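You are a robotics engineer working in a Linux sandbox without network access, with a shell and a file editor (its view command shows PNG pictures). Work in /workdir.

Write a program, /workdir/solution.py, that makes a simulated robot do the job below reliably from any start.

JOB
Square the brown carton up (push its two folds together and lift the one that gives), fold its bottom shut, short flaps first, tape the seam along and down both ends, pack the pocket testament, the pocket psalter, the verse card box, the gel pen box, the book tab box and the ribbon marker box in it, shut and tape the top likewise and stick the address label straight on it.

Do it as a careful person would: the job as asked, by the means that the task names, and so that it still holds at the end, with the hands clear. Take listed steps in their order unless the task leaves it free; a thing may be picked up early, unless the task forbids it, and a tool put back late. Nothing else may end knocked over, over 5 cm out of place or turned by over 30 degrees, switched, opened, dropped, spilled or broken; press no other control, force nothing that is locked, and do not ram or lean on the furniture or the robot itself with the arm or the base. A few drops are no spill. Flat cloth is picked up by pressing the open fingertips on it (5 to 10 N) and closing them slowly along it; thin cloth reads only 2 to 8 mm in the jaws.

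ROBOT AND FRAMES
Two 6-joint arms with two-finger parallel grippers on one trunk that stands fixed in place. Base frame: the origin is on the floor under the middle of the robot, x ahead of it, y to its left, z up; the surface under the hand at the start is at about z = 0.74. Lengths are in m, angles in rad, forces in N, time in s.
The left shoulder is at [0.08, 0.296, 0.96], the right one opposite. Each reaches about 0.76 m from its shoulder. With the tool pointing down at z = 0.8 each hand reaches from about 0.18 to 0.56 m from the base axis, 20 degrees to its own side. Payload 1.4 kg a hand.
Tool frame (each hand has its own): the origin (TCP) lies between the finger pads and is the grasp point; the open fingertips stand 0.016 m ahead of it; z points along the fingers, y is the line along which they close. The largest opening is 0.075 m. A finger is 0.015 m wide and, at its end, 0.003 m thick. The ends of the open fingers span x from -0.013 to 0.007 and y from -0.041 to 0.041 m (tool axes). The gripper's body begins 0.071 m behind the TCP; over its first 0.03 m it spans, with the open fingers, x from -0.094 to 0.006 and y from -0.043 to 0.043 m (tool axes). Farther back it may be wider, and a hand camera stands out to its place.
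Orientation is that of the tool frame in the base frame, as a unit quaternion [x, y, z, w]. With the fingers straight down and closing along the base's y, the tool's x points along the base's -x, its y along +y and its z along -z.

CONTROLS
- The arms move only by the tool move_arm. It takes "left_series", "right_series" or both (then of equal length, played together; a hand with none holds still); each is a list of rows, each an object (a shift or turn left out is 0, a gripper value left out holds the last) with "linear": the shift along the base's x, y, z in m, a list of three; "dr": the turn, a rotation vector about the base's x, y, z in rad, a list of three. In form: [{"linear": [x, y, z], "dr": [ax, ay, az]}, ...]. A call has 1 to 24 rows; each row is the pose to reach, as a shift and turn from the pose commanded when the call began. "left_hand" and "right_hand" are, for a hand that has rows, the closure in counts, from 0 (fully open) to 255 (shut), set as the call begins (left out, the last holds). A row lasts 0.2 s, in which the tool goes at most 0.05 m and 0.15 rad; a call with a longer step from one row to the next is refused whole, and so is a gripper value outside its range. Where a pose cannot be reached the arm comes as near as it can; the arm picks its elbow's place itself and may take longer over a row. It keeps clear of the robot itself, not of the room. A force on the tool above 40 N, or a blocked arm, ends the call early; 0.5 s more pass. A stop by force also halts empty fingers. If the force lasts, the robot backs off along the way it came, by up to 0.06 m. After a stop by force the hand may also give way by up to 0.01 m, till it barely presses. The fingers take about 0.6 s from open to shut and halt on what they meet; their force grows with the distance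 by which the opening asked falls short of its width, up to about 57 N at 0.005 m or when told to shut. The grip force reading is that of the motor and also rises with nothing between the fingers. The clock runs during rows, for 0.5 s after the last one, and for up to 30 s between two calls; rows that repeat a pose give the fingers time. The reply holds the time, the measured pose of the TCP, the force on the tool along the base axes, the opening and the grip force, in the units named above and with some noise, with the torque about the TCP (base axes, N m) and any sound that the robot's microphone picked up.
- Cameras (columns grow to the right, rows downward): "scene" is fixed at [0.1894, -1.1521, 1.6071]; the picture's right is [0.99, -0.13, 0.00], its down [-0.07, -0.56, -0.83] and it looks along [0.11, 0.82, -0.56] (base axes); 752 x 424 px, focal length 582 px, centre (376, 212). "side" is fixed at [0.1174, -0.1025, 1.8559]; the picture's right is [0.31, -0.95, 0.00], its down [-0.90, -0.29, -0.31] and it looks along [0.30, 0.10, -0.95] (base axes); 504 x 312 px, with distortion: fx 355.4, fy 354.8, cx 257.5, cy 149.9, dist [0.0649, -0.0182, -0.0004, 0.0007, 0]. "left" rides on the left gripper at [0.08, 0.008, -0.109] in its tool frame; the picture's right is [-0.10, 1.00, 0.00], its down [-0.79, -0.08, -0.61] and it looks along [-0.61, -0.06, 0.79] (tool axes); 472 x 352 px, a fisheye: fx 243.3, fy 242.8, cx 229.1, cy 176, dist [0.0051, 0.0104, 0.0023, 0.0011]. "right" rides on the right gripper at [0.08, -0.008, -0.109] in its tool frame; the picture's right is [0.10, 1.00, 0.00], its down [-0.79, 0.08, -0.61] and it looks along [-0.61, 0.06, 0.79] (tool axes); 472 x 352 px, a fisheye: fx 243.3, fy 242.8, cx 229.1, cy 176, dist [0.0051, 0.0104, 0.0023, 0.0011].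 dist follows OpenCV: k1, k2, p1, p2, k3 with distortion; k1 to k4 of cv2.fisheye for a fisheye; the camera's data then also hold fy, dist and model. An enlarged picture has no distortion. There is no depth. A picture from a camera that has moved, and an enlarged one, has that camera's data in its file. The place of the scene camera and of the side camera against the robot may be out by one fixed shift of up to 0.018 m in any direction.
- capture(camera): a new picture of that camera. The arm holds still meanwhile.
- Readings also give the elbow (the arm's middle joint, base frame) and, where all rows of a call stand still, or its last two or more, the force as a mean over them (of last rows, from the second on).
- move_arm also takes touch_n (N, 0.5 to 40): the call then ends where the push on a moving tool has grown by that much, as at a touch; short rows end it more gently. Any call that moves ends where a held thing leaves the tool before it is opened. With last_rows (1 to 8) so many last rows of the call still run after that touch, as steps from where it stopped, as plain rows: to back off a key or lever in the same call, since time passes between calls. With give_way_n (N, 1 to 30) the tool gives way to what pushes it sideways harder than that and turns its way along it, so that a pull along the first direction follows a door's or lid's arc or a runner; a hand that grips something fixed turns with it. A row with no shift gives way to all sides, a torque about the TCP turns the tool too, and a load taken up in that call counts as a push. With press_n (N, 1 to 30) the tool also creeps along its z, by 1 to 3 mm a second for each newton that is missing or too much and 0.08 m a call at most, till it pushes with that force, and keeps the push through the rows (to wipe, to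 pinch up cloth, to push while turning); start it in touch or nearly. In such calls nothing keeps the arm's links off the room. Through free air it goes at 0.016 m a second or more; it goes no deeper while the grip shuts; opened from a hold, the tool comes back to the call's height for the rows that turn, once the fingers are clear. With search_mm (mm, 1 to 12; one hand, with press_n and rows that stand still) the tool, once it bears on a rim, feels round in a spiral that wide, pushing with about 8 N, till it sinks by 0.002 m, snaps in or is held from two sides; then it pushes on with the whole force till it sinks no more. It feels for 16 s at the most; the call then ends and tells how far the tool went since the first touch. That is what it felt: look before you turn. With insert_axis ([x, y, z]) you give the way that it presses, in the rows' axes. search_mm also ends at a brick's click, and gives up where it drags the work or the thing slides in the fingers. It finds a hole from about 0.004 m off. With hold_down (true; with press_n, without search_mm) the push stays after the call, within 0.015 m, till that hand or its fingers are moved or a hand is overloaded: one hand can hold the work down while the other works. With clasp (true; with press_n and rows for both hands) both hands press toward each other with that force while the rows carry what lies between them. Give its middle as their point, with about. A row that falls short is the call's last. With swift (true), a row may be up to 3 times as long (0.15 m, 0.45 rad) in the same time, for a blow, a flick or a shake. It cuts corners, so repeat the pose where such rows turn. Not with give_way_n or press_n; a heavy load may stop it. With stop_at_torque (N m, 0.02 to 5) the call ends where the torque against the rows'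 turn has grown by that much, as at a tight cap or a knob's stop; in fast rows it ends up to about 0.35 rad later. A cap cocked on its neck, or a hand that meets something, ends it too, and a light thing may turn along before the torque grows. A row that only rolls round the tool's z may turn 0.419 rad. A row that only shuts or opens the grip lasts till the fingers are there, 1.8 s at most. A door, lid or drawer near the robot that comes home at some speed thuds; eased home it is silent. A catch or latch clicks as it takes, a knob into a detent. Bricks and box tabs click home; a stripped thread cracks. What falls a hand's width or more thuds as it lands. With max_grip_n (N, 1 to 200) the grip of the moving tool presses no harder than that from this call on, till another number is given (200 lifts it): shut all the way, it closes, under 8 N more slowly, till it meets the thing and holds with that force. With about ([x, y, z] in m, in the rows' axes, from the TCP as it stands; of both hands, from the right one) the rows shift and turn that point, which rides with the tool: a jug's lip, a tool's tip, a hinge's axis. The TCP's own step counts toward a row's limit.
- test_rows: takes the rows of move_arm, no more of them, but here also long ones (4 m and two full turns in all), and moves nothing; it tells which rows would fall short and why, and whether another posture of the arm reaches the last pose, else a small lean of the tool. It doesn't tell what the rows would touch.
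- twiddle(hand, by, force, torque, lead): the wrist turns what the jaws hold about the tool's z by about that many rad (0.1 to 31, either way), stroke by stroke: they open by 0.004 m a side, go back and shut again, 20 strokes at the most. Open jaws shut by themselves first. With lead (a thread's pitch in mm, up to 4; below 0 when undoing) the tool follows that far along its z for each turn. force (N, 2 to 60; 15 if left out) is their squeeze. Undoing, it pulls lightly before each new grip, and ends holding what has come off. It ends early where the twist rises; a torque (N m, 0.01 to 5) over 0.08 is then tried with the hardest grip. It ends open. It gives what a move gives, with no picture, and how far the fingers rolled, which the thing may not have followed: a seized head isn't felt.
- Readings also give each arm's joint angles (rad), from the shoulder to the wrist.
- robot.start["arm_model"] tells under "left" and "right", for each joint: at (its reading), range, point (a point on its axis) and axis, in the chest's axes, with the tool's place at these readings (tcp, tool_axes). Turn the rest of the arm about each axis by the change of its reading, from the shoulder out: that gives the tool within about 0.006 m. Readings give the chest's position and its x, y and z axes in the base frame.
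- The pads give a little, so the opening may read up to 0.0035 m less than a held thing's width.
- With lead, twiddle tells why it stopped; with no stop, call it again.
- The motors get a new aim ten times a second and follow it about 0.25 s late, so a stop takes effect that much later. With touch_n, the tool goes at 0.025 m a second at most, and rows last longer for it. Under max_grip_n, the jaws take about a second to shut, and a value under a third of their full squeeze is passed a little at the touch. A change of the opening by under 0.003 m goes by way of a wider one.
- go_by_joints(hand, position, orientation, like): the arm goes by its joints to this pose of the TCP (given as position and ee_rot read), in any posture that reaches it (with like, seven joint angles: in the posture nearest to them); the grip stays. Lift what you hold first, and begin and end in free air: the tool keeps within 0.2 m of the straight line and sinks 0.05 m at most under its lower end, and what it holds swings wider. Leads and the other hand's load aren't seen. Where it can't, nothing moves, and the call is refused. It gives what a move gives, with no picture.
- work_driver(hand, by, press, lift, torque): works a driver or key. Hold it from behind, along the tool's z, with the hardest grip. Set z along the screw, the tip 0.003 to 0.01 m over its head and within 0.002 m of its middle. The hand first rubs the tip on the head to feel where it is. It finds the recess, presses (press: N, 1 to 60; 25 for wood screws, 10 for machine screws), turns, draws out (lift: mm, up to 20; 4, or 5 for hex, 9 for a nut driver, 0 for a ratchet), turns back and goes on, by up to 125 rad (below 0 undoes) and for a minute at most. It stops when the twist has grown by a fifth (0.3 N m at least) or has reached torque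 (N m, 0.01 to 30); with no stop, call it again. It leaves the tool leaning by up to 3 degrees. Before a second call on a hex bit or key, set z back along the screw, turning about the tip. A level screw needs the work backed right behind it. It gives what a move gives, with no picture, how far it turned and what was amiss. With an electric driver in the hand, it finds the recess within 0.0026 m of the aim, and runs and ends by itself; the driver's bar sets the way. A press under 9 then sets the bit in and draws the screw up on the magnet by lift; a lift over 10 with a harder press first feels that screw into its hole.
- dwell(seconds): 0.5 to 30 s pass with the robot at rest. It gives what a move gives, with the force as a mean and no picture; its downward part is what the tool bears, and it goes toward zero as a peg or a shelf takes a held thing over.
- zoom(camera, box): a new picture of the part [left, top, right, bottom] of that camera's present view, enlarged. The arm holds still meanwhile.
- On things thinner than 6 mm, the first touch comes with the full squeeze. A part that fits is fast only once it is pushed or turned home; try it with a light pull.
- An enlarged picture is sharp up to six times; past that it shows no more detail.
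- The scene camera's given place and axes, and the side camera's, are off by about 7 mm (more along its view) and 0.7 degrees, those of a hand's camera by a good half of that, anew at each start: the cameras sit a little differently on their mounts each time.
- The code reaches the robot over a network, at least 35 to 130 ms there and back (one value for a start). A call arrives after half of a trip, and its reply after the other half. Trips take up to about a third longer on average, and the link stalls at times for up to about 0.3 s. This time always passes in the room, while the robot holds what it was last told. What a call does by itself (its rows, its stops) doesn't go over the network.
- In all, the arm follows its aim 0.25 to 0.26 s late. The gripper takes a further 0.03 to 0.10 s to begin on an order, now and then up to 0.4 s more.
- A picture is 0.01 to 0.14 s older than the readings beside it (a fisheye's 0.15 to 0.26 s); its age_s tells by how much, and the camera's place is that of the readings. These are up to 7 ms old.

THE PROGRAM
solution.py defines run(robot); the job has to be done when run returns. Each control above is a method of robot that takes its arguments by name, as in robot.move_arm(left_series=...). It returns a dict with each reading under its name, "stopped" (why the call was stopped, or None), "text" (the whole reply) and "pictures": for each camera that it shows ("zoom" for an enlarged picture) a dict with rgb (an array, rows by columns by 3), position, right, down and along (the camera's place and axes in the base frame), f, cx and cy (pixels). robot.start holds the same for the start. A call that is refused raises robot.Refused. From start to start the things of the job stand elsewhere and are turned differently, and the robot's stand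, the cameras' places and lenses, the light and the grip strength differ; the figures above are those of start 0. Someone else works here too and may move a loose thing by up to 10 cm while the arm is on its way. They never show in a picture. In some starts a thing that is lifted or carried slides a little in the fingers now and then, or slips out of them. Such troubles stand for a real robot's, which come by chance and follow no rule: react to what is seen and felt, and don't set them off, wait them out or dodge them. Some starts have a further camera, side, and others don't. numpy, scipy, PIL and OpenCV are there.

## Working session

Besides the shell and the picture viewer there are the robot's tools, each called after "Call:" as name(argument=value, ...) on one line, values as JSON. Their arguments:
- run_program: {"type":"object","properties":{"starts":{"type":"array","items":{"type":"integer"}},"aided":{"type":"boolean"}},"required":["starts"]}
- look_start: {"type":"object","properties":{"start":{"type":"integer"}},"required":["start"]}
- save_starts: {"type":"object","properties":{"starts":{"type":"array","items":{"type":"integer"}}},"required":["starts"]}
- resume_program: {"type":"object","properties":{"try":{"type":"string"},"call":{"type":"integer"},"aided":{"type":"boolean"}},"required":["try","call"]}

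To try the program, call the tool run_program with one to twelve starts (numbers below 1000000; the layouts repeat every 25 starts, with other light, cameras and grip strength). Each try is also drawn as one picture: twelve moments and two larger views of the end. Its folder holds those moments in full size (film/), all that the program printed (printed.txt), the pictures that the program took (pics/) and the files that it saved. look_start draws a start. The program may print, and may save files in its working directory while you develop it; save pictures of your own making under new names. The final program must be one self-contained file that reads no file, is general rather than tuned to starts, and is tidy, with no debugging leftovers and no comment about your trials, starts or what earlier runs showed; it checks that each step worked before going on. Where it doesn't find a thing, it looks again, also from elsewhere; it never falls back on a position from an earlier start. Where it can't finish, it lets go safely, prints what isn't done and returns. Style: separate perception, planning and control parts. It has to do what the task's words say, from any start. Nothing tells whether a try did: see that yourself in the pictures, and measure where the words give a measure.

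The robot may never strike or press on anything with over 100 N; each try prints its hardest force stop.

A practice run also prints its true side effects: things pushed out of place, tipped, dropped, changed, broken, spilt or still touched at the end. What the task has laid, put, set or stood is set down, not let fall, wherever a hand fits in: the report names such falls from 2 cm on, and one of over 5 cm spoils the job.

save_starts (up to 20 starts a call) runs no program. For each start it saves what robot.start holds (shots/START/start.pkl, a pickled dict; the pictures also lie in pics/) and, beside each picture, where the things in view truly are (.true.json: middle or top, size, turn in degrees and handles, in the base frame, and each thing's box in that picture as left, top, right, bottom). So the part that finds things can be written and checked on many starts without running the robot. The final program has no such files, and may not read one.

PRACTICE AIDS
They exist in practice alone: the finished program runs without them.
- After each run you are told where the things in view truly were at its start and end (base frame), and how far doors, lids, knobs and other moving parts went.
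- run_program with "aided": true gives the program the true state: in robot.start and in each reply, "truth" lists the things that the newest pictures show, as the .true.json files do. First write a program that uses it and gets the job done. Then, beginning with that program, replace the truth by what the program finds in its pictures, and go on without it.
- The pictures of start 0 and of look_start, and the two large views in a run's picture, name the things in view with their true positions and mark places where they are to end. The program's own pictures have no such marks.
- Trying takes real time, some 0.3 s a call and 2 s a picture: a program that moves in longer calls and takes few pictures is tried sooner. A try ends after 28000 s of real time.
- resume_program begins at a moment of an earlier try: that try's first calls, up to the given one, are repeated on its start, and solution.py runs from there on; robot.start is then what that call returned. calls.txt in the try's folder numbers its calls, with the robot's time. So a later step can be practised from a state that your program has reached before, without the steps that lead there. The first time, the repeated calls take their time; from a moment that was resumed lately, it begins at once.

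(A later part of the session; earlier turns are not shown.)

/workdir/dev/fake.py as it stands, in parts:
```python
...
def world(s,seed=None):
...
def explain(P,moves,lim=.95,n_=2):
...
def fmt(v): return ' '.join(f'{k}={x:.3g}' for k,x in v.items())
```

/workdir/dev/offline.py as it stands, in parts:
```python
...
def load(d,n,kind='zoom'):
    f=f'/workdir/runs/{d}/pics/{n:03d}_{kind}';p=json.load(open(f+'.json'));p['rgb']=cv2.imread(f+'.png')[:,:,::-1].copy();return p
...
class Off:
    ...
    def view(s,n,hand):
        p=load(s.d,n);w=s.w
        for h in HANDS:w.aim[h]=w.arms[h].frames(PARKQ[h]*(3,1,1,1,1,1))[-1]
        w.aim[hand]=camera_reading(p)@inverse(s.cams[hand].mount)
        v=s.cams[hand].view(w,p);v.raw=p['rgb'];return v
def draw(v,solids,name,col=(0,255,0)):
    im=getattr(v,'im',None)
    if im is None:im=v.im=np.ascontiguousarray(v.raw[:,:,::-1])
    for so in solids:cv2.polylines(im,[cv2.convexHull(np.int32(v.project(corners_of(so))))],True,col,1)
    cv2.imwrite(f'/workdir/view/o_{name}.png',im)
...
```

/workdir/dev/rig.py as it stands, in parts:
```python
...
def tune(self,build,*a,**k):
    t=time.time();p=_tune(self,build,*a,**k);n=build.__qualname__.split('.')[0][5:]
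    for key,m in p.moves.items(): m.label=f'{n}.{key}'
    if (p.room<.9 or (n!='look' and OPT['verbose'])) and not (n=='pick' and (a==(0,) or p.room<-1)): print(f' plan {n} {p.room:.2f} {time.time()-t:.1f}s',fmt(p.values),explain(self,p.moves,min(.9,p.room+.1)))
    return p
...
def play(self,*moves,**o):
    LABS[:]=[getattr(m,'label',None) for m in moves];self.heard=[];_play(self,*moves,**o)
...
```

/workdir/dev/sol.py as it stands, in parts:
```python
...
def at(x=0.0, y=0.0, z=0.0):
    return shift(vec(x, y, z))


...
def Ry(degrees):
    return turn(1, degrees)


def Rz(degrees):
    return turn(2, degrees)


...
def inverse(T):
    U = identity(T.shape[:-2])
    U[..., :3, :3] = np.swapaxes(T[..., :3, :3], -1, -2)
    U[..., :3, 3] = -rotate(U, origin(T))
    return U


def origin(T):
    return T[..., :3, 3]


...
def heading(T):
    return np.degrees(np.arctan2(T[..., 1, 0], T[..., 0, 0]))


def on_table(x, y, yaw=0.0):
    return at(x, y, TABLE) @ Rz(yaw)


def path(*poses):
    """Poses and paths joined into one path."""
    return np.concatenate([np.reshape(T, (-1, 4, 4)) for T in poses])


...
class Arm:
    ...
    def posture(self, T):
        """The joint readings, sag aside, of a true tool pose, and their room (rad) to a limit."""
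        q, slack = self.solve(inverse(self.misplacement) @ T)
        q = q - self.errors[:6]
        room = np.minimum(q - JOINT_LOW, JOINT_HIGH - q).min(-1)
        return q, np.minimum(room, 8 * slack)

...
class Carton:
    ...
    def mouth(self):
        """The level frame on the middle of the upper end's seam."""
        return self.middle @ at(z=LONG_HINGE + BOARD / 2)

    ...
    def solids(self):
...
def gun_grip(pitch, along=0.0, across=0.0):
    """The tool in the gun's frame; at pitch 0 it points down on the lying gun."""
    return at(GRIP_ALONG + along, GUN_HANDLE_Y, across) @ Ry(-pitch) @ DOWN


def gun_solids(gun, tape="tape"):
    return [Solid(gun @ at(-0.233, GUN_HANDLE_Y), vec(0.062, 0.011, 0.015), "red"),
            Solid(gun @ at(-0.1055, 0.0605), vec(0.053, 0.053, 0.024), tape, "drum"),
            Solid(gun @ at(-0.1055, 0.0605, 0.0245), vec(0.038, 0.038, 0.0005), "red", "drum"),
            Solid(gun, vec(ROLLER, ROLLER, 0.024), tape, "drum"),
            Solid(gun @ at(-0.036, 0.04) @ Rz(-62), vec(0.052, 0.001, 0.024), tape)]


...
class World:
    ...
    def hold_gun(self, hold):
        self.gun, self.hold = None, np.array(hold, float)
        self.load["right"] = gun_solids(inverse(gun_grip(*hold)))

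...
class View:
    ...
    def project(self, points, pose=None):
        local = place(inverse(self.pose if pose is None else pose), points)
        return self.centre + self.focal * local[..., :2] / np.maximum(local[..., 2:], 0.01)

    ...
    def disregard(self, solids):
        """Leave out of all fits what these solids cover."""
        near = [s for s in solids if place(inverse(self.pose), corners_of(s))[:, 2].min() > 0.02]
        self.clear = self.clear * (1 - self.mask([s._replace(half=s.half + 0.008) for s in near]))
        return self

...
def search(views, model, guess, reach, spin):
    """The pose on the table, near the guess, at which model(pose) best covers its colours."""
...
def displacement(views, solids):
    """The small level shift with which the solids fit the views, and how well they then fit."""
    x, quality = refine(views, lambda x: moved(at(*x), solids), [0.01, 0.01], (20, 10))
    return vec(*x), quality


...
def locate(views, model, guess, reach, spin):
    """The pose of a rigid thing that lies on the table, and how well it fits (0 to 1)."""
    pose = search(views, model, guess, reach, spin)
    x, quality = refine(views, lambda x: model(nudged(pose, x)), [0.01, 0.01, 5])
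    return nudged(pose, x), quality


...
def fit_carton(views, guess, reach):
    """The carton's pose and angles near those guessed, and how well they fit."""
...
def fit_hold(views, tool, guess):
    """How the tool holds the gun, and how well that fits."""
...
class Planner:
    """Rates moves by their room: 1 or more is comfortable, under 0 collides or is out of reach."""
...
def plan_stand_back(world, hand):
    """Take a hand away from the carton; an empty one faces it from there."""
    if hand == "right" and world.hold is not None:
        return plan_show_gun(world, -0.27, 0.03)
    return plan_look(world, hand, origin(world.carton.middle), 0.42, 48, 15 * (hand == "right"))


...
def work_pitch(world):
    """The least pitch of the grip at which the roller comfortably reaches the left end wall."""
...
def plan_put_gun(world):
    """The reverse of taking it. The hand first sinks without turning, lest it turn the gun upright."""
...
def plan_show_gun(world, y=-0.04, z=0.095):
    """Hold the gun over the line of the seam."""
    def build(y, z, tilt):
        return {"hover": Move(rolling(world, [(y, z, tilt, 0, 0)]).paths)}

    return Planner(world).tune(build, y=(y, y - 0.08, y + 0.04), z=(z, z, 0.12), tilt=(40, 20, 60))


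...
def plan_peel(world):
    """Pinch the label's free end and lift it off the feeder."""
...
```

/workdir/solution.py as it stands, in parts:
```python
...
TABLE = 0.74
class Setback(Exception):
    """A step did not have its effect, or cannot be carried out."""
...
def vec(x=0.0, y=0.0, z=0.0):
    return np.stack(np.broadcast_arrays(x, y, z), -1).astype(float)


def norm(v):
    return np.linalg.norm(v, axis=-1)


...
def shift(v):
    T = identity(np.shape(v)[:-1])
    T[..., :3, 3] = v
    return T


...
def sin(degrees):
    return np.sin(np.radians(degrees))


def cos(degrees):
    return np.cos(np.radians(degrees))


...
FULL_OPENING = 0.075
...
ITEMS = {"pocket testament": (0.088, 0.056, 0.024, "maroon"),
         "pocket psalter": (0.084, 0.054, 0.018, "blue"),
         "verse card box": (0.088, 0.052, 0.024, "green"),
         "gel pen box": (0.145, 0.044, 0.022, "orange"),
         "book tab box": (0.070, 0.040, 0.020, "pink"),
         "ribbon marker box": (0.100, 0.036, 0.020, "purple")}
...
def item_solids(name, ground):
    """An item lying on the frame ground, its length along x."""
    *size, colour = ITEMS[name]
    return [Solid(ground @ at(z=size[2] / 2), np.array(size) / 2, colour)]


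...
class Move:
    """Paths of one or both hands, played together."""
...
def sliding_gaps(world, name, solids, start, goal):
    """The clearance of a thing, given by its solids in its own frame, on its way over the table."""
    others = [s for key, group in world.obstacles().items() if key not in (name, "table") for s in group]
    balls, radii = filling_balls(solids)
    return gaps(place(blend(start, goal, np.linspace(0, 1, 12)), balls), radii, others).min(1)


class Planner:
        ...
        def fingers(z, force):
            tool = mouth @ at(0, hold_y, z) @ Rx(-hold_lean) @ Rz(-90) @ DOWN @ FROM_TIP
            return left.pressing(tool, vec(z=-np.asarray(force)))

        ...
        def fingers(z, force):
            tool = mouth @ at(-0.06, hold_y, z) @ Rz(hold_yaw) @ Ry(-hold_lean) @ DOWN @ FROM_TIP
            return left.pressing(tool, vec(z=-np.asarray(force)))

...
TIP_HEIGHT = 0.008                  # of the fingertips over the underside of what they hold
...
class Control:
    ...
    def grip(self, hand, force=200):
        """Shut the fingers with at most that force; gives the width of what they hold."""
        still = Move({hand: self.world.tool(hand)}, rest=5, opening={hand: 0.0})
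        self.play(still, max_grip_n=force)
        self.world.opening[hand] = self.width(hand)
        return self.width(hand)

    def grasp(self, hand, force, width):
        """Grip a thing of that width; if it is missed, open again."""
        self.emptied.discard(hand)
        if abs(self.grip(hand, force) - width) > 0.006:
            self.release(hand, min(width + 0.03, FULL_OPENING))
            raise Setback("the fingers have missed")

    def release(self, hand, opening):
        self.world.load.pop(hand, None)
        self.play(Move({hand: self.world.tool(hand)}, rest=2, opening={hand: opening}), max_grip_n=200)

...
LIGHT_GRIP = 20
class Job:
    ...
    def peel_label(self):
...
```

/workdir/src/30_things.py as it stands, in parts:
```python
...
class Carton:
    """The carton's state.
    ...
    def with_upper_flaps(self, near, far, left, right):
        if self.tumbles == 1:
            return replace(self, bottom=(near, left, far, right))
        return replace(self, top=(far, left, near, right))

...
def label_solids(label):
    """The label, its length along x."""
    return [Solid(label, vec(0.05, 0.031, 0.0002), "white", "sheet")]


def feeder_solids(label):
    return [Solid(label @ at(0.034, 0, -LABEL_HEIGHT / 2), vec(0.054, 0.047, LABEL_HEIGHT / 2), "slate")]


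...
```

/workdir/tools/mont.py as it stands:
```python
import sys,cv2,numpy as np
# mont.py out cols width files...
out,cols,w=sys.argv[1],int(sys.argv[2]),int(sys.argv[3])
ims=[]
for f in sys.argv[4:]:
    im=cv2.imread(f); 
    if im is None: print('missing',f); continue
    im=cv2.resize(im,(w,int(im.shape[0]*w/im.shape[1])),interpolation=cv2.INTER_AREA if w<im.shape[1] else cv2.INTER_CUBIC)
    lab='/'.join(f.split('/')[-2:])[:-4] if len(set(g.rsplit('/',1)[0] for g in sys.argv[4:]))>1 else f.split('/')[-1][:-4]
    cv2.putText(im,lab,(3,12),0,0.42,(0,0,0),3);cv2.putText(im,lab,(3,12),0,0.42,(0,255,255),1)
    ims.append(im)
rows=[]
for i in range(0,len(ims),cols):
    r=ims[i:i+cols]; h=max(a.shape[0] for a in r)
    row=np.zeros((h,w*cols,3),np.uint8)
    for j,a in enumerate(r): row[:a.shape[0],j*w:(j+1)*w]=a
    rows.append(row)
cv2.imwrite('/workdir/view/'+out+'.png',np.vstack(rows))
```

View /workdir/view/a.png

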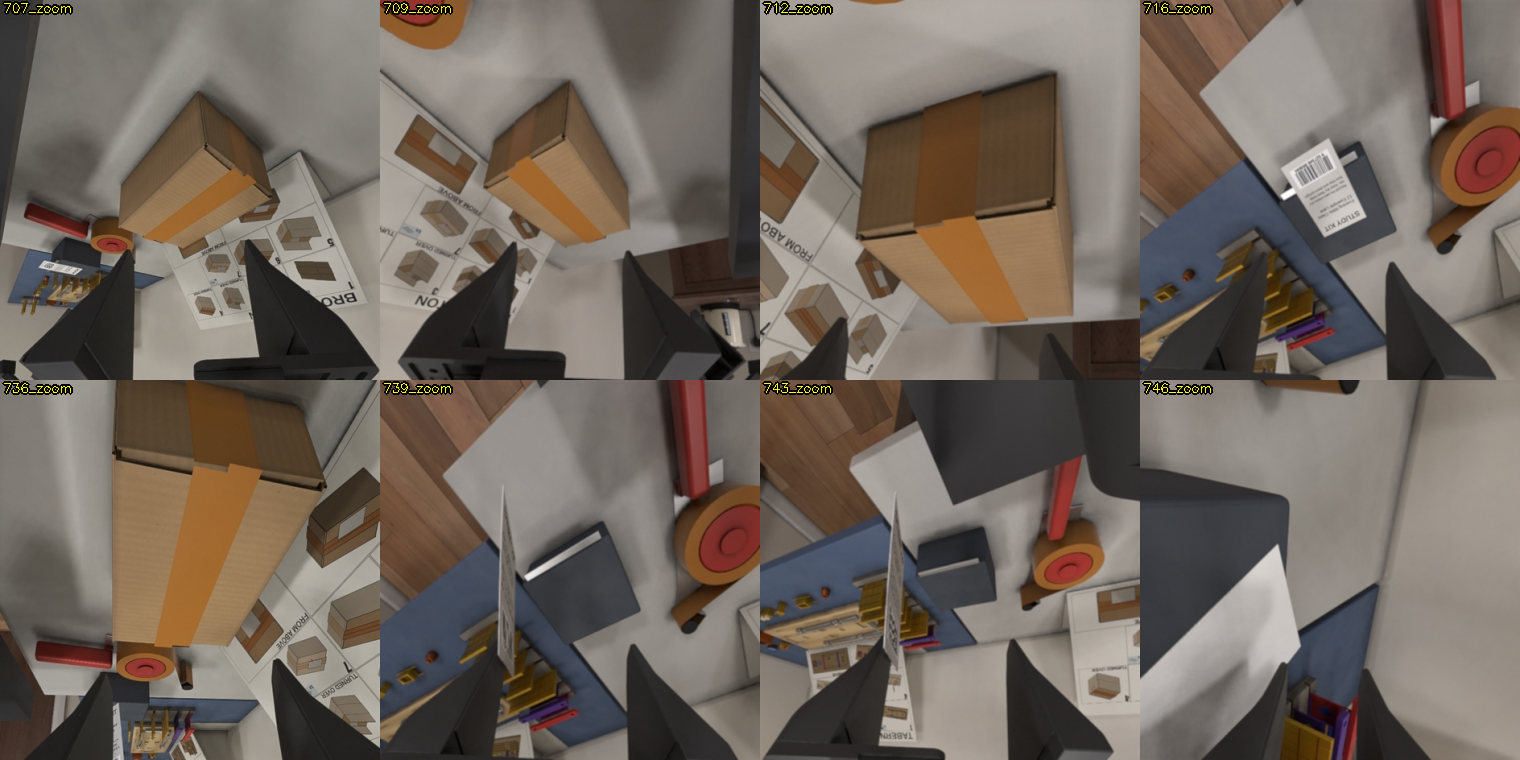

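```bash
cd /workdir; grep -n "def feeder_solids" -A6 src/30_things.py; grep -n "def label_solids" -A4 src/30_things.py; grep -h "peel.enter" -A2 runs/105_start5*/log.txt runs/100_start474/log.txt | cut -c1-75 | grep -v "^--" | paste - - - | tr -s ' ' | cut -c1-190; grep -h "plan peel" runs/105_start5*/log.txt runs/100_start474/log.txt | cut -c1-100; tools/py - <<'E'
from offline import *
o=Off('106_start524');w=o.w
print('feeder',origin(w.feeder),heading(w.feeder))
v=[o.view(716,'right')];w.feeder,q=locate(v,label_solids,search(v,lambda t:label_solids(t)+feeder_solids(t),w.feeder,.15,30),.012,6);print(origin(w.feeder),heading(w.feeder),q)
w.carton=Carton(on_table(.406,-.038),wall=90,tumbles=3).with_upper_flaps(90,90,90,90)
p=plan_peel(w);print(p.room,fmt(p.values),explain(Planner(w),p.moves,.95,5))
u=o.view(719,'right');print(displacement([u],label_solids(w.feeder)))
T=path(p.moves['enter'].paths['right'])[-1];print(np.degrees(w.arms['right'].posture(T)[0]).round(),origin(T))
draw(u,label_solids(w.feeder)+feeder_solids(w.feeder),'a');draw(v[0],label_solids(w.feeder)+feeder_solids(w.feeder),'b')
pickle.dump(w,open('/tmp/w524.pkl','wb'))
E
python3 tools/mont.py a 2 600 view/o_a.png view/o_b.png
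```

```text
140:def feeder_solids(label):
141-    return [Solid(label @ at(0.034, 0, -LABEL_HEIGHT / 2), vec(0.054, 0.047, LABEL_HEIGHT / 2), "slate")]
142-
143-
144-STAND = [Solid(at(0, 0, 0.824), vec(0.159, 0.455, 0.028)), Solid(at(0, 0, 0.85), vec(0.13, 0.455, 0.02)),
145-         Solid(at(-0.07, 0, 1.3), vec(0.04, 0.04, 0.45))]
146-
135:def label_solids(label):
136-    """The label, its length along x."""
137-    return [Solid(label, vec(0.05, 0.031, 0.0002), "white", "sheet")]
138-
139-
 #698 peel.enter r:e[0 1 0] F[-1 0 0] | label[0.327, -0.439, 0.815] y-9	 #699 None r:e[ 6 0 10] F[-7 -2 10] w=0.0004 | label[0.337, -0.435, 0.82	 #701 peel.peel r:e[ 0 0 -1] F[ 0 1 -3] | lab
 #677 peel.enter r:e[-2 0 -1] F[-1 -4 -3] | label[0.255, -0.53, 0.815] y	 #678 None r:e[ 2 1 10] F[-4 -3 4] w=0.0003 | label[0.258, -0.528, 0.82	 #680 peel.peel r:e[ 2 -1 -1] F[ 0 -1 -2] | l
 #691 peel.enter r:e[-2 2 1] F[-2 2 2] | label[0.439, -0.492, 0.815] 	 #692 None r:e[ 2 -1 8] F[ 0 -1 4] w=0.0003 | label[0.444, -0.493, 0.82	 #694 peel.peel r:e[ 0 0 -2] F[ 1 0 -4] | label[
 #685 peel.enter r:e[-1 2 -1] F[-3 0 2] | label[0.388, -0.429, 0.815] 	 #686 None r:e[ 7 -1 9] F[-5 0 7] w=0.0003 | label[0.399, -0.433, 0.82	 #688 peel.peel r:e[ 0 0 -1] F[ 1 0 -2] | label[
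 #692 peel.enter r:e[-2 0 -1] F[-1 3 1] | label[0.324, -0.387, 0.817] 	 #693 None r:e[8 1 9] F[-4 -2 10] w=0.0002 | label[0.332, -0.381, 0.829] 	 #695 peel.peel r:e[ 0 -1 -1] F[ 0 0 -4] | la
 #664 peel.enter r:e[0 1 0] F[-2 3 2] | label[0.358, -0.441, 0.815] y-8	 #665 None r:e[ 7 0 10] F[-6 -3 7] w=0.0004 | label[0.367, -0.439, 0.82	 #667 peel.peel r:e[ 0 -1 -3] F[ 1 -1 -3] | la
 #661 peel.enter r:e[-2 2 -1] F[-5 3 2] | label[0.346, -0.389, 0.816] 	 #662 None r:e[1 1 4] F[-11 -5 11] w=0.0084 | label[0.353, -0.384, 0.82	 #664 peel.peel r:e[ 0 -2 -3] F[ 2 0 -3] | labe
 #671 peel.enter r:e[-1 1 1] F[-3 2 3] | label[0.438, -0.534, 0.815] 	 #672 None r:e[ 3 -1 7] F[0 0 3] w=0.0004 | label[0.439, -0.533, 0.823] 	 #674 peel.peel r:e[ 1 -1 -2] F[ 1 0 -4] | labe
 #684 peel.enter r:e[-1 2 0] F[-2 2 3] | label[0.403, -0.443, 0.815] 	 #685 None r:e[ 3 -1 6] F[-1 1 5] w=0.0001 | label[0.407, -0.444, 0.82	 #687 peel.peel r:e[ 0 -1 -1] F[ 1 2 -3] | label[
 #660 peel.enter r:e[-1 2 0] F[-2 2 3] | label[0.415, -0.531, 0.815] 	 #661 None r:e[ 1 -1 4] F[-1 2 0] w=0.0004 | label[0.417, -0.531, 0.82	 #663 peel.peel r:e[ 0 -1 -1] F[ 2 -2 -3] | label
 #677 peel.enter r:e[ 1 3 -1] F[ 1 -4 -2] | label[0.305, -0.494, 0.815] 	 #678 None r:e[ 7 1 10] F[-10 -2 12] w=0.0003 | label[0.313, -0.494, 0	 #680 peel.peel r:e[ 0 -1 -2] F[ 0 1 -3] | lab
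 plan peel -0.19 1.7s pitch=48 yaw=-11.5 enter:r.free[0]=-0.19(body/stand)
 plan peel 0.07 1.7s pitch=41.4 yaw=13.5 enter:r.free[0]=0.07(body/stand)
 plan peel 0.53 1.7s pitch=48 yaw=-8.03 enter:r.free[0]=0.53(cam/stand)
 plan peel 0.90 1.7s pitch=27.9 yaw=17.2 
 plan peel 0.53 1.6s pitch=48 yaw=-7.99 enter:r.free[0]=0.53(cam/stand)
 plan peel 0.90 1.7s pitch=28 yaw=17.2 
 plan peel 2.89 0.0s pitch=30 yaw=0 
 plan peel 2.89 0.0s pitch=30 yaw=0 
 plan peel 0.97 0.1s pitch=39.9 yaw=0 
 plan peel 1.19 0.0s pitch=41.7 yaw=0 
 plan peel -0.10 1.5s pitch=48 yaw=0 enter:r.free[0]=-0.10(body/stand)
 plan peel 0.10 1.5s pitch=48 yaw=20.6 enter:r.free[0]=0.10(body/stand)
 plan peel 0.79 1.9s pitch=43.3 yaw=0 enter:r.free[0]=0.79(body/stand)
 plan peel 1.01 0.1s pitch=43.3 yaw=4.51 
 plan peel 0.42 1.6s pitch=48 yaw=0 enter:r.free[0]=0.42(body/stand)
 plan peel 0.81 1.6s pitch=48 yaw=17.4 enter:r.free[0]=0.81(body/stand)
 plan peel 2.89 0.0s pitch=30 yaw=0 
 plan peel 2.89 0.0s pitch=30 yaw=0 
 plan peel 1.56 0.0s pitch=30 yaw=0 
 plan peel 1.56 0.0s pitch=30 yaw=0 
 plan peel 2.68 0.0s pitch=30 yaw=0 
 plan peel 2.68 0.0s pitch=30 yaw=0 
 plan peel 0.48 1.5s pitch=43.5 yaw=0 enter:r.free[0]=0.48(cam/stand)
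 plan peel 0.88 1.6s pitch=48 yaw=3.28 enter:r.free[0]=0.88(cam/stand)
106_start524 q 0.6
feeder [ 0.311 -0.496  0.815] -3.0747641019619696
[ 0.31  -0.496  0.815] -3.2191265742398376 0.6935483870967742
0.8556757528521917 pitch=48 yaw=2.21 enter:r.free[0]=0.86(cam/stand)
(array([ 0.002, -0.001,  0.   ]), np.float64(0.953125))
[-66.  13.  55.   4. -34.  32.] [ 0.27  -0.495  0.826]
```

View /workdir/view/a.png

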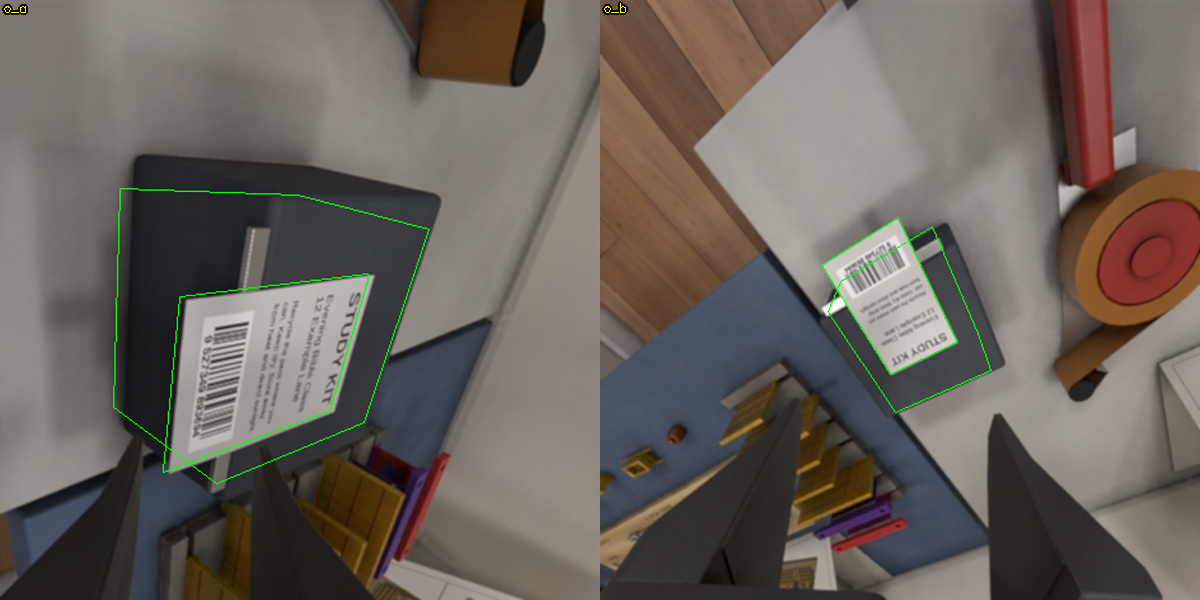

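```bash
cd /workdir; tools/py - <<'E'
from offline import *
from copy import copy
o=Off('106_start521');w=o.w=pickle.load(open('/tmp/w521.pkl','rb'))
hold=np.array([work_pitch(w)-4,0,0]);ims=[]
for pics,cp in(((222,226),(203,205)),((278,281),(269,272)),((329,332),(321,324))):
    st=w.carton.with_upper_flaps(*((53,53,88,88) if pics[0]==222 else (90,90,90,90)))
    w.load={};w.carton,q=fit_carton([o.view(cp[0],'left')]+([o.view(cp[1],'left')] if pics[0]>222 else []),st,.04)
    w.hold_gun(hold);T=path(plan_show_gun(w).moves['hover'].paths['right'])[0];T=w.carton.mouth@at(.004,-.04,.095)@Ry(90)@Rz(40)@gun_grip(*hold)
    w.load={};V=[o.view(n,'left') for n in pics]
    hold,qq=fit_hold([copy(v).disregard(w.carton.solids()) for v in V],T,hold);print(origin(w.carton.ground),round(heading(w.carton.ground)),round(q,2),hold,qq)
    for v in V:
        draw(v,gun_solids(T@inverse(gun_grip(*hold))),'a');c=v.project(origin(T@inverse(gun_grip(*hold))@at(-.17,.04))).astype(int);r=150
        ims.append(cv2.resize(np.pad(v.im,((r,r),(r,r),(0,0)))[c[1]:c[1]+2*r,c[0]:c[0]+2*r],(450,450)))
cv2.imwrite('view/a.png',np.vstack([np.hstack(ims[::2]),np.hstack(ims[1::2])]))
E
```

```text
[0.38  0.025 0.74 ] 4 0.84 [161.474   0.01   -0.02 ] 0.4426229508196721Traceback (most recent call last):
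  File "<stdin>", line 13, in <module>
IndexError: index 1 is out of bounds for axis 0 with size 1
```

View /workdir/view/a.png

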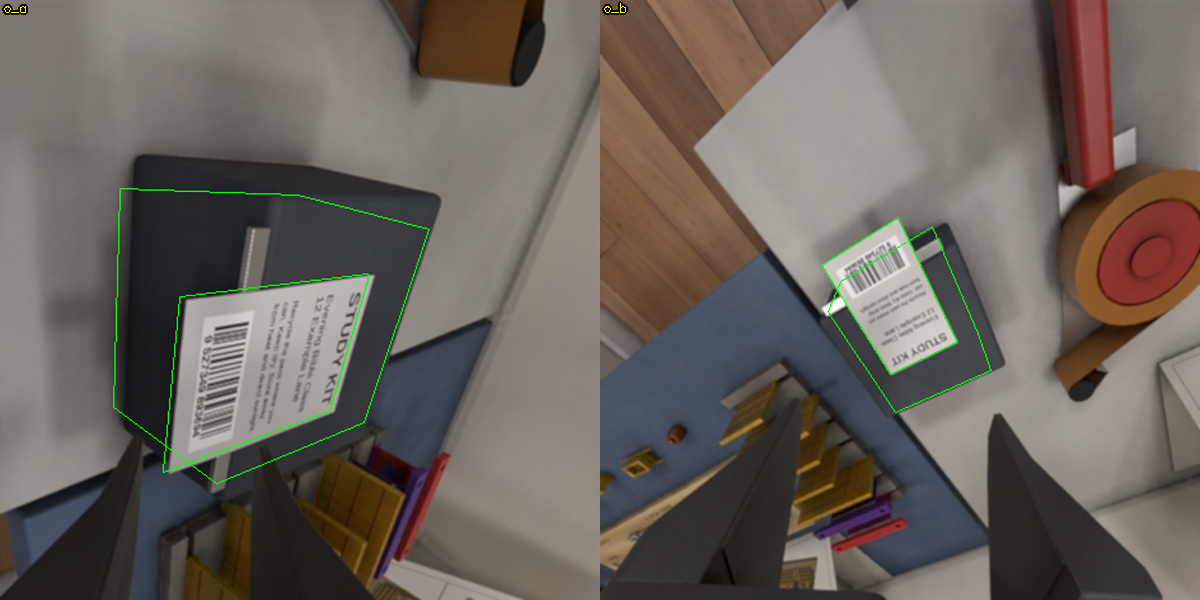

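```bash
cd /workdir; tools/py - <<'E'
from offline import *
from copy import copy
o=Off('106_start521');w=o.w=pickle.load(open('/tmp/w521.pkl','rb'))
hold=np.array([work_pitch(w)-4,0,0]);ims=[]
for pics,cp in(((222,226),(203,205)),((278,281),(269,272)),((329,332),(321,324))):
    st=w.carton.with_upper_flaps(*((53,53,88,88) if pics[0]==222 else (90,90,90,90)))
    w.load={};w.carton,q=fit_carton([o.view(cp[0],'left')]+([o.view(cp[1],'left')] if pics[0]>222 else []),st,.04)
    T=w.carton.mouth@at(.004,-.04,.095)@Ry(90)@Rz(40)@gun_grip(*hold)
    w.load={};V=[o.view(n,'left') for n in pics]
    hold,qq=fit_hold([copy(v).disregard(w.carton.solids()) for v in V],T,hold);print(origin(w.carton.ground),round(heading(w.carton.ground)),round(q,2),hold,qq)
    for v in V:
        draw(v,gun_solids(T@inverse(gun_grip(*hold))),'a');c=v.project(origin(T@inverse(gun_grip(*hold))@at(-.15,.04))[None])[0].astype(int);r=130
        ims.append(cv2.resize(np.pad(v.im,((r,r),(r,r),(0,0)))[c[1]:c[1]+2*r,c[0]:c[0]+2*r],(450,450)))
cv2.imwrite('view/a.png',np.vstack([np.hstack(ims[::2]),np.hstack(ims[1::2])]))
w.hold_gun(hold);w.aim['right']=T;w.aim['left']=path(plan_stand_back(w,'left').moves['hover'].paths['left'])[0]
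p=plan_put_gun(w);print(p.room,fmt(p.values))
E
```

```text
[0.38  0.025 0.74 ] 4 0.84 [161.474   0.01   -0.02 ] 0.4426229508196721
[0.38  0.027 0.74 ] 5 0.82 [161.731   0.009  -0.021] 0.4345991561181435
[0.38 0.03 0.74] 7 0.82 [162.337   0.013  -0.026] 0.7326732673267327
0.9876757993668916 pitch=20 rear=58.7 sink=11 slide=-0.02 lag=1
```

View /workdir/view/a.png

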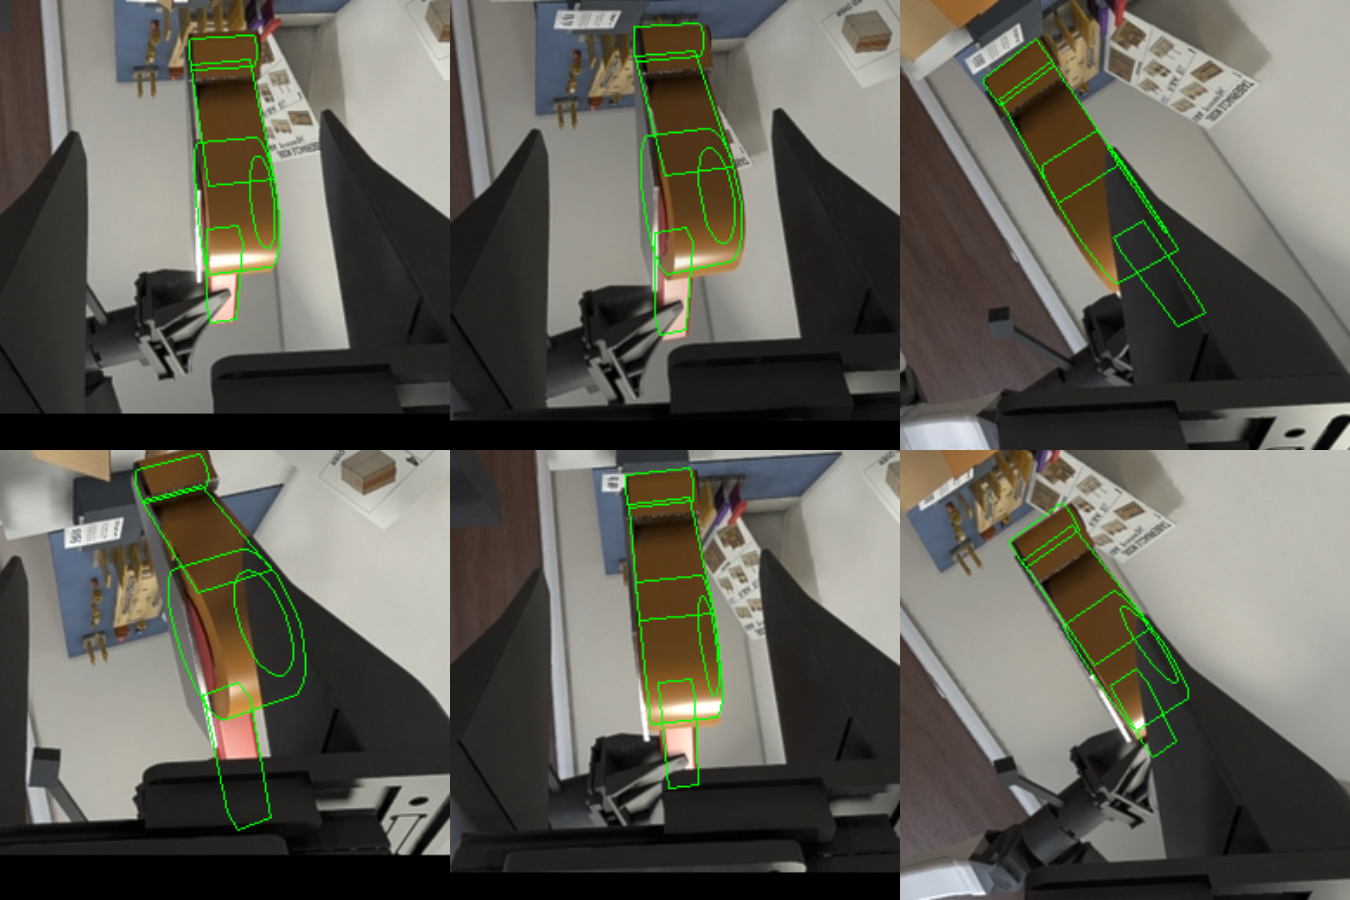

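```bash
cd /workdir; sed -n 1,39p src/60_control.py; sed -n 100,110p src/60_control.py; grep -n "def sliding_gaps" -A14 src/5*.py | cut -d- -f3-; grep -n "^ITEMS" -A4 src/30_things.py; grep -n "def find_item" -A62 src/45_scout.py | cut -d- -f2-; sed -n '/^def run/,$p' dev/rig.py | cut -c1-220
```

```text
# ======================================================================================
# Control
# ======================================================================================

class Control:
    """Plays moves on the robot and keeps the latest readings."""

    ROWS = 24
    LEAST_ROOM = -0.7       # the covering balls are this much more cautious than need be

    def __init__(self, robot, world):
        self.robot, self.world = robot, world
        self.reply = robot.start
        self.sounds = ""
        self.emptied = set()        # the hands that have lost what they last gripped
        self.at_work = dict.fromkeys(HANDS, False)      # whether the latest move went close to things
        for hand in HANDS:
            world.aim[hand] = self.reading(hand)

    def reading(self, hand):
        return tool_reading(self.reply, hand)

    def tool(self, hand):
        """Where the tool truly is, as far as the readings tell."""
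        return self.world.arms[hand].true(self.reading(hand))

    def width(self, hand):
        return self.reply[f"{hand}_gripper_width"]

    def holds(self, hand):
        return hand not in self.emptied and self.width(hand) > 0.01

    def wait(self, seconds):
        self.reply = self.robot.dwell(seconds=seconds)

    def zoom(self, hand, box):
        self.wait(0.5)      # pictures lag behind the readings
        return self.robot.zoom(camera=hand, box=box)["pictures"]["zoom"]

    def grasp(self, hand, force, width):
        """Grip a thing of that width; if it is missed, open again."""
        self.emptied.discard(hand)
        if abs(self.grip(hand, force) - width) > 0.006:
            self.release(hand, min(width + 0.03, FULL_OPENING))
            raise Setback("the fingers have missed")

    def release(self, hand, opening):
        self.world.load.pop(hand, None)
        self.play(Move({hand: self.world.tool(hand)}, rest=2, opening={hand: opening}), max_grip_n=200)

src/50_planning.py:62:def sliding_gaps(world, name, solids, start, goal):
    """The clearance of a thing, given by its solids in its own frame, on its way over the table."""
    others = [s for key, group in world.obstacles().items() if key not in (name, "table") for s in group]
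    balls, radii = filling_balls(solids)
    return gaps(place(blend(start, goal, np.linspace(0, 1, 12)), balls), radii, others).min(1)


class Planner:
    """Rates moves by their room: 1 or more is comfortable, under 0 collides or is out of reach."""

    JOINT_ROOM, FREE_ROOM, WORK_ROOM, ARM_ROOM, SELF_ROOM = 0.1, 0.02, 0.008, 0.05, 0.02
    random = np.random.default_rng(0)       # shared, so that a second try gets another plan

    def __init__(self, world):
        self.world = world
28:ITEMS = {"pocket testament": (0.088, 0.056, 0.024, "maroon"),
29-         "pocket psalter": (0.084, 0.054, 0.018, "blue"),
30-         "verse card box": (0.088, 0.052, 0.024, "green"),
31-         "gel pen box": (0.145, 0.044, 0.022, "orange"),
32-         "book tab box": (0.070, 0.040, 0.020, "pink"),
186:    def find_item(self, name):
        world = self.world
        for swing in (0, 25):
            view = self.look("left", origin(world.items[name]), 0.17, 0.3, 25, swing)
            ground, quality = locate([view.disregard(world.carton.solids())], partial(item_solids, name),
                                     world.items[name], 0.12, 90)
            if quality > self.FOUND:
                world.items[name] = ground
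                return
            self.overview([name])
        raise Setback(f"the {name} is not to be seen clearly")

    def sights(self, name):
        """Whether the left hand, from close by, still sees the item; corrects its place."""
        ground, views = self.world.items[name], [self.glance("left", origin(self.world.items[name]), 0.12)]
        x, quality = refine(views, lambda x: item_solids(name, nudged(ground, x)), [0.01, 0.01, 5], (30, 15, 6))
        self.world.items[name] = nudged(ground, x)
        return quality > self.FOUND

    def find_packed(self, name, berth=None):
        """Whether the item lies in the carton: near its berth, under the hand, or else anywhere."""
        world, model = self.world, partial(item_solids, name)
        ground = world.carton.ground
        if berth is not None:
            views = [self.glance("left", origin(ground @ berth), 0.13).into(world.carton)]
            places = [search(views, model, ground @ berth, 0.012, 6)]
        else:
            views = []
            for hand in HANDS:
                views.append(self.look(hand, origin(ground), 0.17, 0.36, 5).into(world.carton))
                self.control.stand_back(hand)
            places = [search(views, model, ground @ at(z=FLOOR + z), 0.06, 90) for z in (0, 0.022, 0.044)]
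        found = max(places, key=lambda pose: agreement(views, model(pose)))
        right, wrong = coverage(views, model(found))
        if right > 0.002 + 0.7 * wrong:
            world.packed[name] = inverse(ground) @ found
            world.items.pop(name, None)
        return name in world.packed

    def find_fallen(self, name):
        """An item that left the hand over the carton lies in that, or else on the table."""
        self.find_carton()
        if not self.find_packed(name):
            self.overview([name])
def run(robot,src=None,step=0,upto=99,tries=None,**opt):
    OPT.update(opt);R=Proxy(robot);sys.stdout=open('log.txt','w',buffering=1)
    job=JOB[0]=Dev(R)
    if tries:Dev.TRIES=tries
    if src:
        n,truth,job.scout.cameras,st=pickle.load(open(glob.glob(f'/workdir/runs/{src}/snap{step:02d}.pkl')[0],'rb'))
        R.n+=n;R.truth={**truth,**R.truth} if R.truth else {};job.world.__dict__.update(st.pop('world').__dict__);job.__dict__.update(st);job.k=0
    else: job.scene_data=robot.start['pictures']['scene'];Scout.__init__(job.scout,job.control)
    S=job.steps()
    for i in range(step,len(S)+1):
        pickle.dump((R.n,R.truth,job.scout.cameras,{k:v for k,v in job.__dict__.items() if k not in('control','scout','views')}),open(f'snap{i:02d}.pkl','wb'))
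        print(f"== step {i} call {R.n} {job.control.reply['time']:.0f}s cpu {time.process_time():.0f}",S[i][0] if i<len(S) else 'end')
        if i>upto or i==len(S):
            if OPT.get('end'):job.shot('end',cam=OPT['end'])
            break
        try:
            if not job.attempt(*S[i]):print('FAIL gave up');job.give_up();break
        except Exception: print('FAIL',[f'{f.name}:{f.lineno}' for f in traceback.extract_tb(sys.exc_info()[2])][1:],repr(sys.exc_info()[1]));break
    return job
```

```bash
cd /workdir; tools/ed <<'E'
sub('56','''                "free": Move(fingers(length - 0.005, 0.06, 0), 0.015, **work)}

    return Planner(world).tune(build, pitch=(30, 15, 66), yaw''','''                "ease": Move(fingers([length, length - 0.02], [0.008, 0.012], 0), 0.01, 1, **work),
                "free": Move(fingers(length - 0.02, 0.06, 0), 0.015, **work)}

    return Planner(world).tune(build, pitch=(30, 15, 66), yaw''')
sub('56','''def best_drag(world, name):''','''def plan_topple(world, name):
    """With a rising fingertip, tip over an item that stands on its edge between the open fingers."""
    _, width, thickness, _ = ITEMS[name]
    ground, tool = world.items[name], world.tool("left")
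    free = (world.opening["left"] - thickness) / 2

    def merit(way):
        goal = shift(1.5 * width * way) @ ground
        clearance = sliding_gaps(world, name, item_solids(name, np.eye(4)), ground, goal)[4:].min()
        return min(clearance, 0.01), -norm(origin(goal) - GOODS_MIDDLE)

    way = max(tool[:3, 1], -tool[:3, 1], key=merit)
    heights = np.array([0.5, 0.5, 1.1, 2]) * width - TIP_HEIGHT
    sweep = shift(np.outer([0, free - 0.004, free + width, free + width / 2], way) + vec(z=heights)) @ tool
    return Move({"left": sweep}, 0.008, ignore=(name,)), shift(width * way) @ ground


def best_drag(world, name):''')
sub('56','''    directions = [angle for angle in range(0, 360, 20) if cos(angle) * (0.46 - x) + sin(angle) * (0.28 - y) > 0]
''','''    inward = GOODS_MIDDLE - origin(ground)
    directions = [angle for angle in range(0, 360, 20) if vec(cos(angle), sin(angle)) @ inward > 0]
''')
sub('56','''PILE_Y = -0.052
''','''PILE_Y = -0.052
GOODS_MIDDLE = vec(0.46, 0.25, TABLE)       # of the part of the table on which the left hand can pick
''')
sub('56','''                "enter": Move(pinch([-0.04, 0], 0), 0.01, 2, **work),
''','''                "enter": Move(pinch([-0.04, 0], 0), 0.01, 2, **work),
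                "raise": Move(pinch(0.01 * sin(pitch), 0.01 * cos(pitch) + np.array([0, 0.005])), 0.005, 1, **work),
''')
sub('56','''    """Pinch the label's free end and lift it off the feeder."""''','''    """Raise the label's free end, so that the jaws shut clear of the feeder, and lift it off."""''')
sub('70','''            self.peel_label()
        pinch = scout''','''            self.peel_label()
        else:
            control.grip("right", LIGHT_GRIP)       # after a setback the label may only stick to a finger
        pinch = scout''')
sub('70','''        control.play(moves["enter"])
        control.grip("right", LIGHT_GRIP)
        self.pinch = np.array([plan.values["yaw"], 0, 0])
''','''        self.pinch = np.array([plan.values["yaw"], 0, 0])
        control.play(moves["enter"], moves["raise"])
        control.grip("right", LIGHT_GRIP)
''')
sub('60','''        """Grip a thing of that width; if it is missed, open again."""
        self.emptied.discard(hand)
        if abs(self.grip(hand, force) - width) > 0.006:
            self.release(hand, min(width + 0.03, FULL_OPENING))
            raise Setback("the fingers have missed")
''','''        """Grip a thing of that width; if it is missed, open again."""
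        self.emptied.discard(hand)
        self.felt_width = self.grip(hand, force)
        if abs(self.felt_width - width) > 0.006:
            self.release(hand, min(width + 0.03, FULL_OPENING))
            raise Setback(f"the fingers feel {1000 * self.felt_width:.0f} mm, not {1000 * width:.0f} mm")
''')
sub('60','''        self.sounds = ""
        self.emptied''','''        self.sounds = ""
        self.felt_width = 0.0       # at the latest grasp
        self.emptied''')
sub('70','''        control.grasp("left", LIGHT_GRIP, ITEMS[name][1])
''','''        try:
            control.grasp("left", LIGHT_GRIP, ITEMS[name][1])
        except Setback:
            if abs(control.felt_width - ITEMS[name][2]) < 0.004:
                sweep, world.items[name] = plan_topple(world, name)
                control.play(sweep)
            raise
''')
sub('70','TRIES = 6','TRIES = 9')
E
tools/build >/dev/null; cat solution.py | head -3 >/dev/null; cat tools/sol; sed -n 1,60p dev/rig.py | cut -c1-240
```

```text
#!/bin/bash
# sol 'args': writes a dev solution.py and rebuilds
/workdir/tools/build; printf "import sys; sys.path.insert(0,'/workdir/dev')\nimport rig\ndef run(robot): rig.run(robot,$1)\n" > /workdir/solution.py
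"""dev wrapper: call counting, snapshots, logging, truth-backed perception"""
import sys;sys.path.insert(0,'/workdir/dev')
import re,sol,pickle,glob,time,traceback
from sol import *
from fake import explain,fmt
class Proxy:
    def __init__(s,robot,n=0):
        s.r=robot;s.n=n;s.start=robot.start;s.Refused=robot.Refused;s.truth={};s.seen={};s.note(robot.start)
        if 'left_position' not in s.start: s.start=s.dwell(seconds=.5)
    def note(s,r):
        if r.get('truth'): s.seen={t['name']:t for t in r['truth']};s.truth.update(s.seen)
    def __getattr__(s,k):
        def f(**kw):
            r=getattr(s.r,k)(**kw);s.n+=1;s.note(r)
            if k in('move_arm','go_by_joints'):
                for l in r['text'].splitlines():
                    if not re.match(r'(time|left_|right_|chest|heard|stopped|stops so|left joints allow|right joints allow)',l):print(f'  !{s.n}',l[:420])
            return r
        return f
    def state(s,only=None):
        o=[]
        for n,t in sorted(s.seen.items()):
            if 'now' in t:
                if min(abs(t['now']),abs(t['now']-90))>2.5 and 'back wall' not in n and 'right wall' not in n:o.append(''.join(a[0] for a in n.split()[2:4])+f"={t['now']:.0f}")
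            elif n in('brown carton',only) or (n=='address label' and len(JOB[0].world.packed)==6 and JOB[0].world.hold is None) or (n=='red tape gun' and JOB[0].world.hold is None):o.append(f"{n.split()[-1]}{t['centre']} y{t['yaw']} t{t['t
        return ' '.join(o)
NAMES={};OPT=dict(shots=(),verbose=True)
_tune=Planner.tune
def tune(self,build,*a,**k):
    t=time.time();p=_tune(self,build,*a,**k);n=build.__qualname__.split('.')[0][5:]
    for key,m in p.moves.items(): m.label=f'{n}.{key}'
    if (p.room<.9 or (n!='look' and OPT['verbose'])) and not (n=='pick' and (a==(0,) or p.room<-1)): print(f' plan {n} {p.room:.2f} {time.time()-t:.1f}s',fmt(p.values),explain(self,p.moves,min(.9,p.room+.1)))
    return p
Planner.tune=tune
def roller(c):
    j=JOB[0]
    if j.world.hold is None:return ' TIP'+''.join(str(np.round(place(inverse(j.world.carton.mouth),[place(c.tool(h),[TIP])[0]])[0]*1e3).astype(int)) for h in HANDS) if OPT.get('tips') else ''
    G=c.tool('right')@inverse(gun_grip(*j.world.hold));M=inverse(j.world.carton.mouth)@G;t=c.robot.seen.get('red tape gun')
    return f" ROLL{np.round(origin(M)*1e3).astype(int)} t{np.degrees(np.arctan2(M[1,0],-M[2,0])):.0f}"+(f" d{np.round((origin(j.S@shift(t['centre']))-origin(G@at(-.1415,.0505)))*1e3).astype(int)}T{t['tilt']}" if t and hasattr(j,'S') else ''
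_play=Control.play;_follow=Control.follow;LABS=[]
def play(self,*moves,**o):
    LABS[:]=[getattr(m,'label',None) for m in moves];self.heard=[];_play(self,*moves,**o)
def follow(self,m,o):
    lab=LABS.pop(0);self.ROWS=OPT.get('trace',{}).get(lab,24);n=len(self.heard)
    try:_follow(self,m,o)
    finally:
        if (lab or o or self.heard[n:]) and OPT['verbose']:
            s=''
            for h in m.paths:
                e=origin(self.tool(h))-origin(path(m.paths[h])[-1]);s+=f" {h[0]}:e{np.round(e*1e3).astype(int)} F{np.round(self.reply[h+'_ft_force']).astype(int)}"+(f" w={self.width(h)}" if o else '')
            print(f"  #{self.robot.n} {lab}{s}{roller(self)}",''.join(h[0] for h in self.heard[n:]).upper(),'|',self.robot.state(OPT.get('item')))
    if lab in OPT.get('hand_shots',()): JOB[0].hands(lab)
    if lab in OPT['shots']: JOB[0].shot(lab)
    if lab in OPT.get('side_shots',()): JOB[0].shot(lab,cam='side')
Control.play=play;Control.follow=follow
_of=Move.of
def of(m,h):
    n=_of(m,h)
    if hasattr(m,'label'):n.label=m.label
    return n
```

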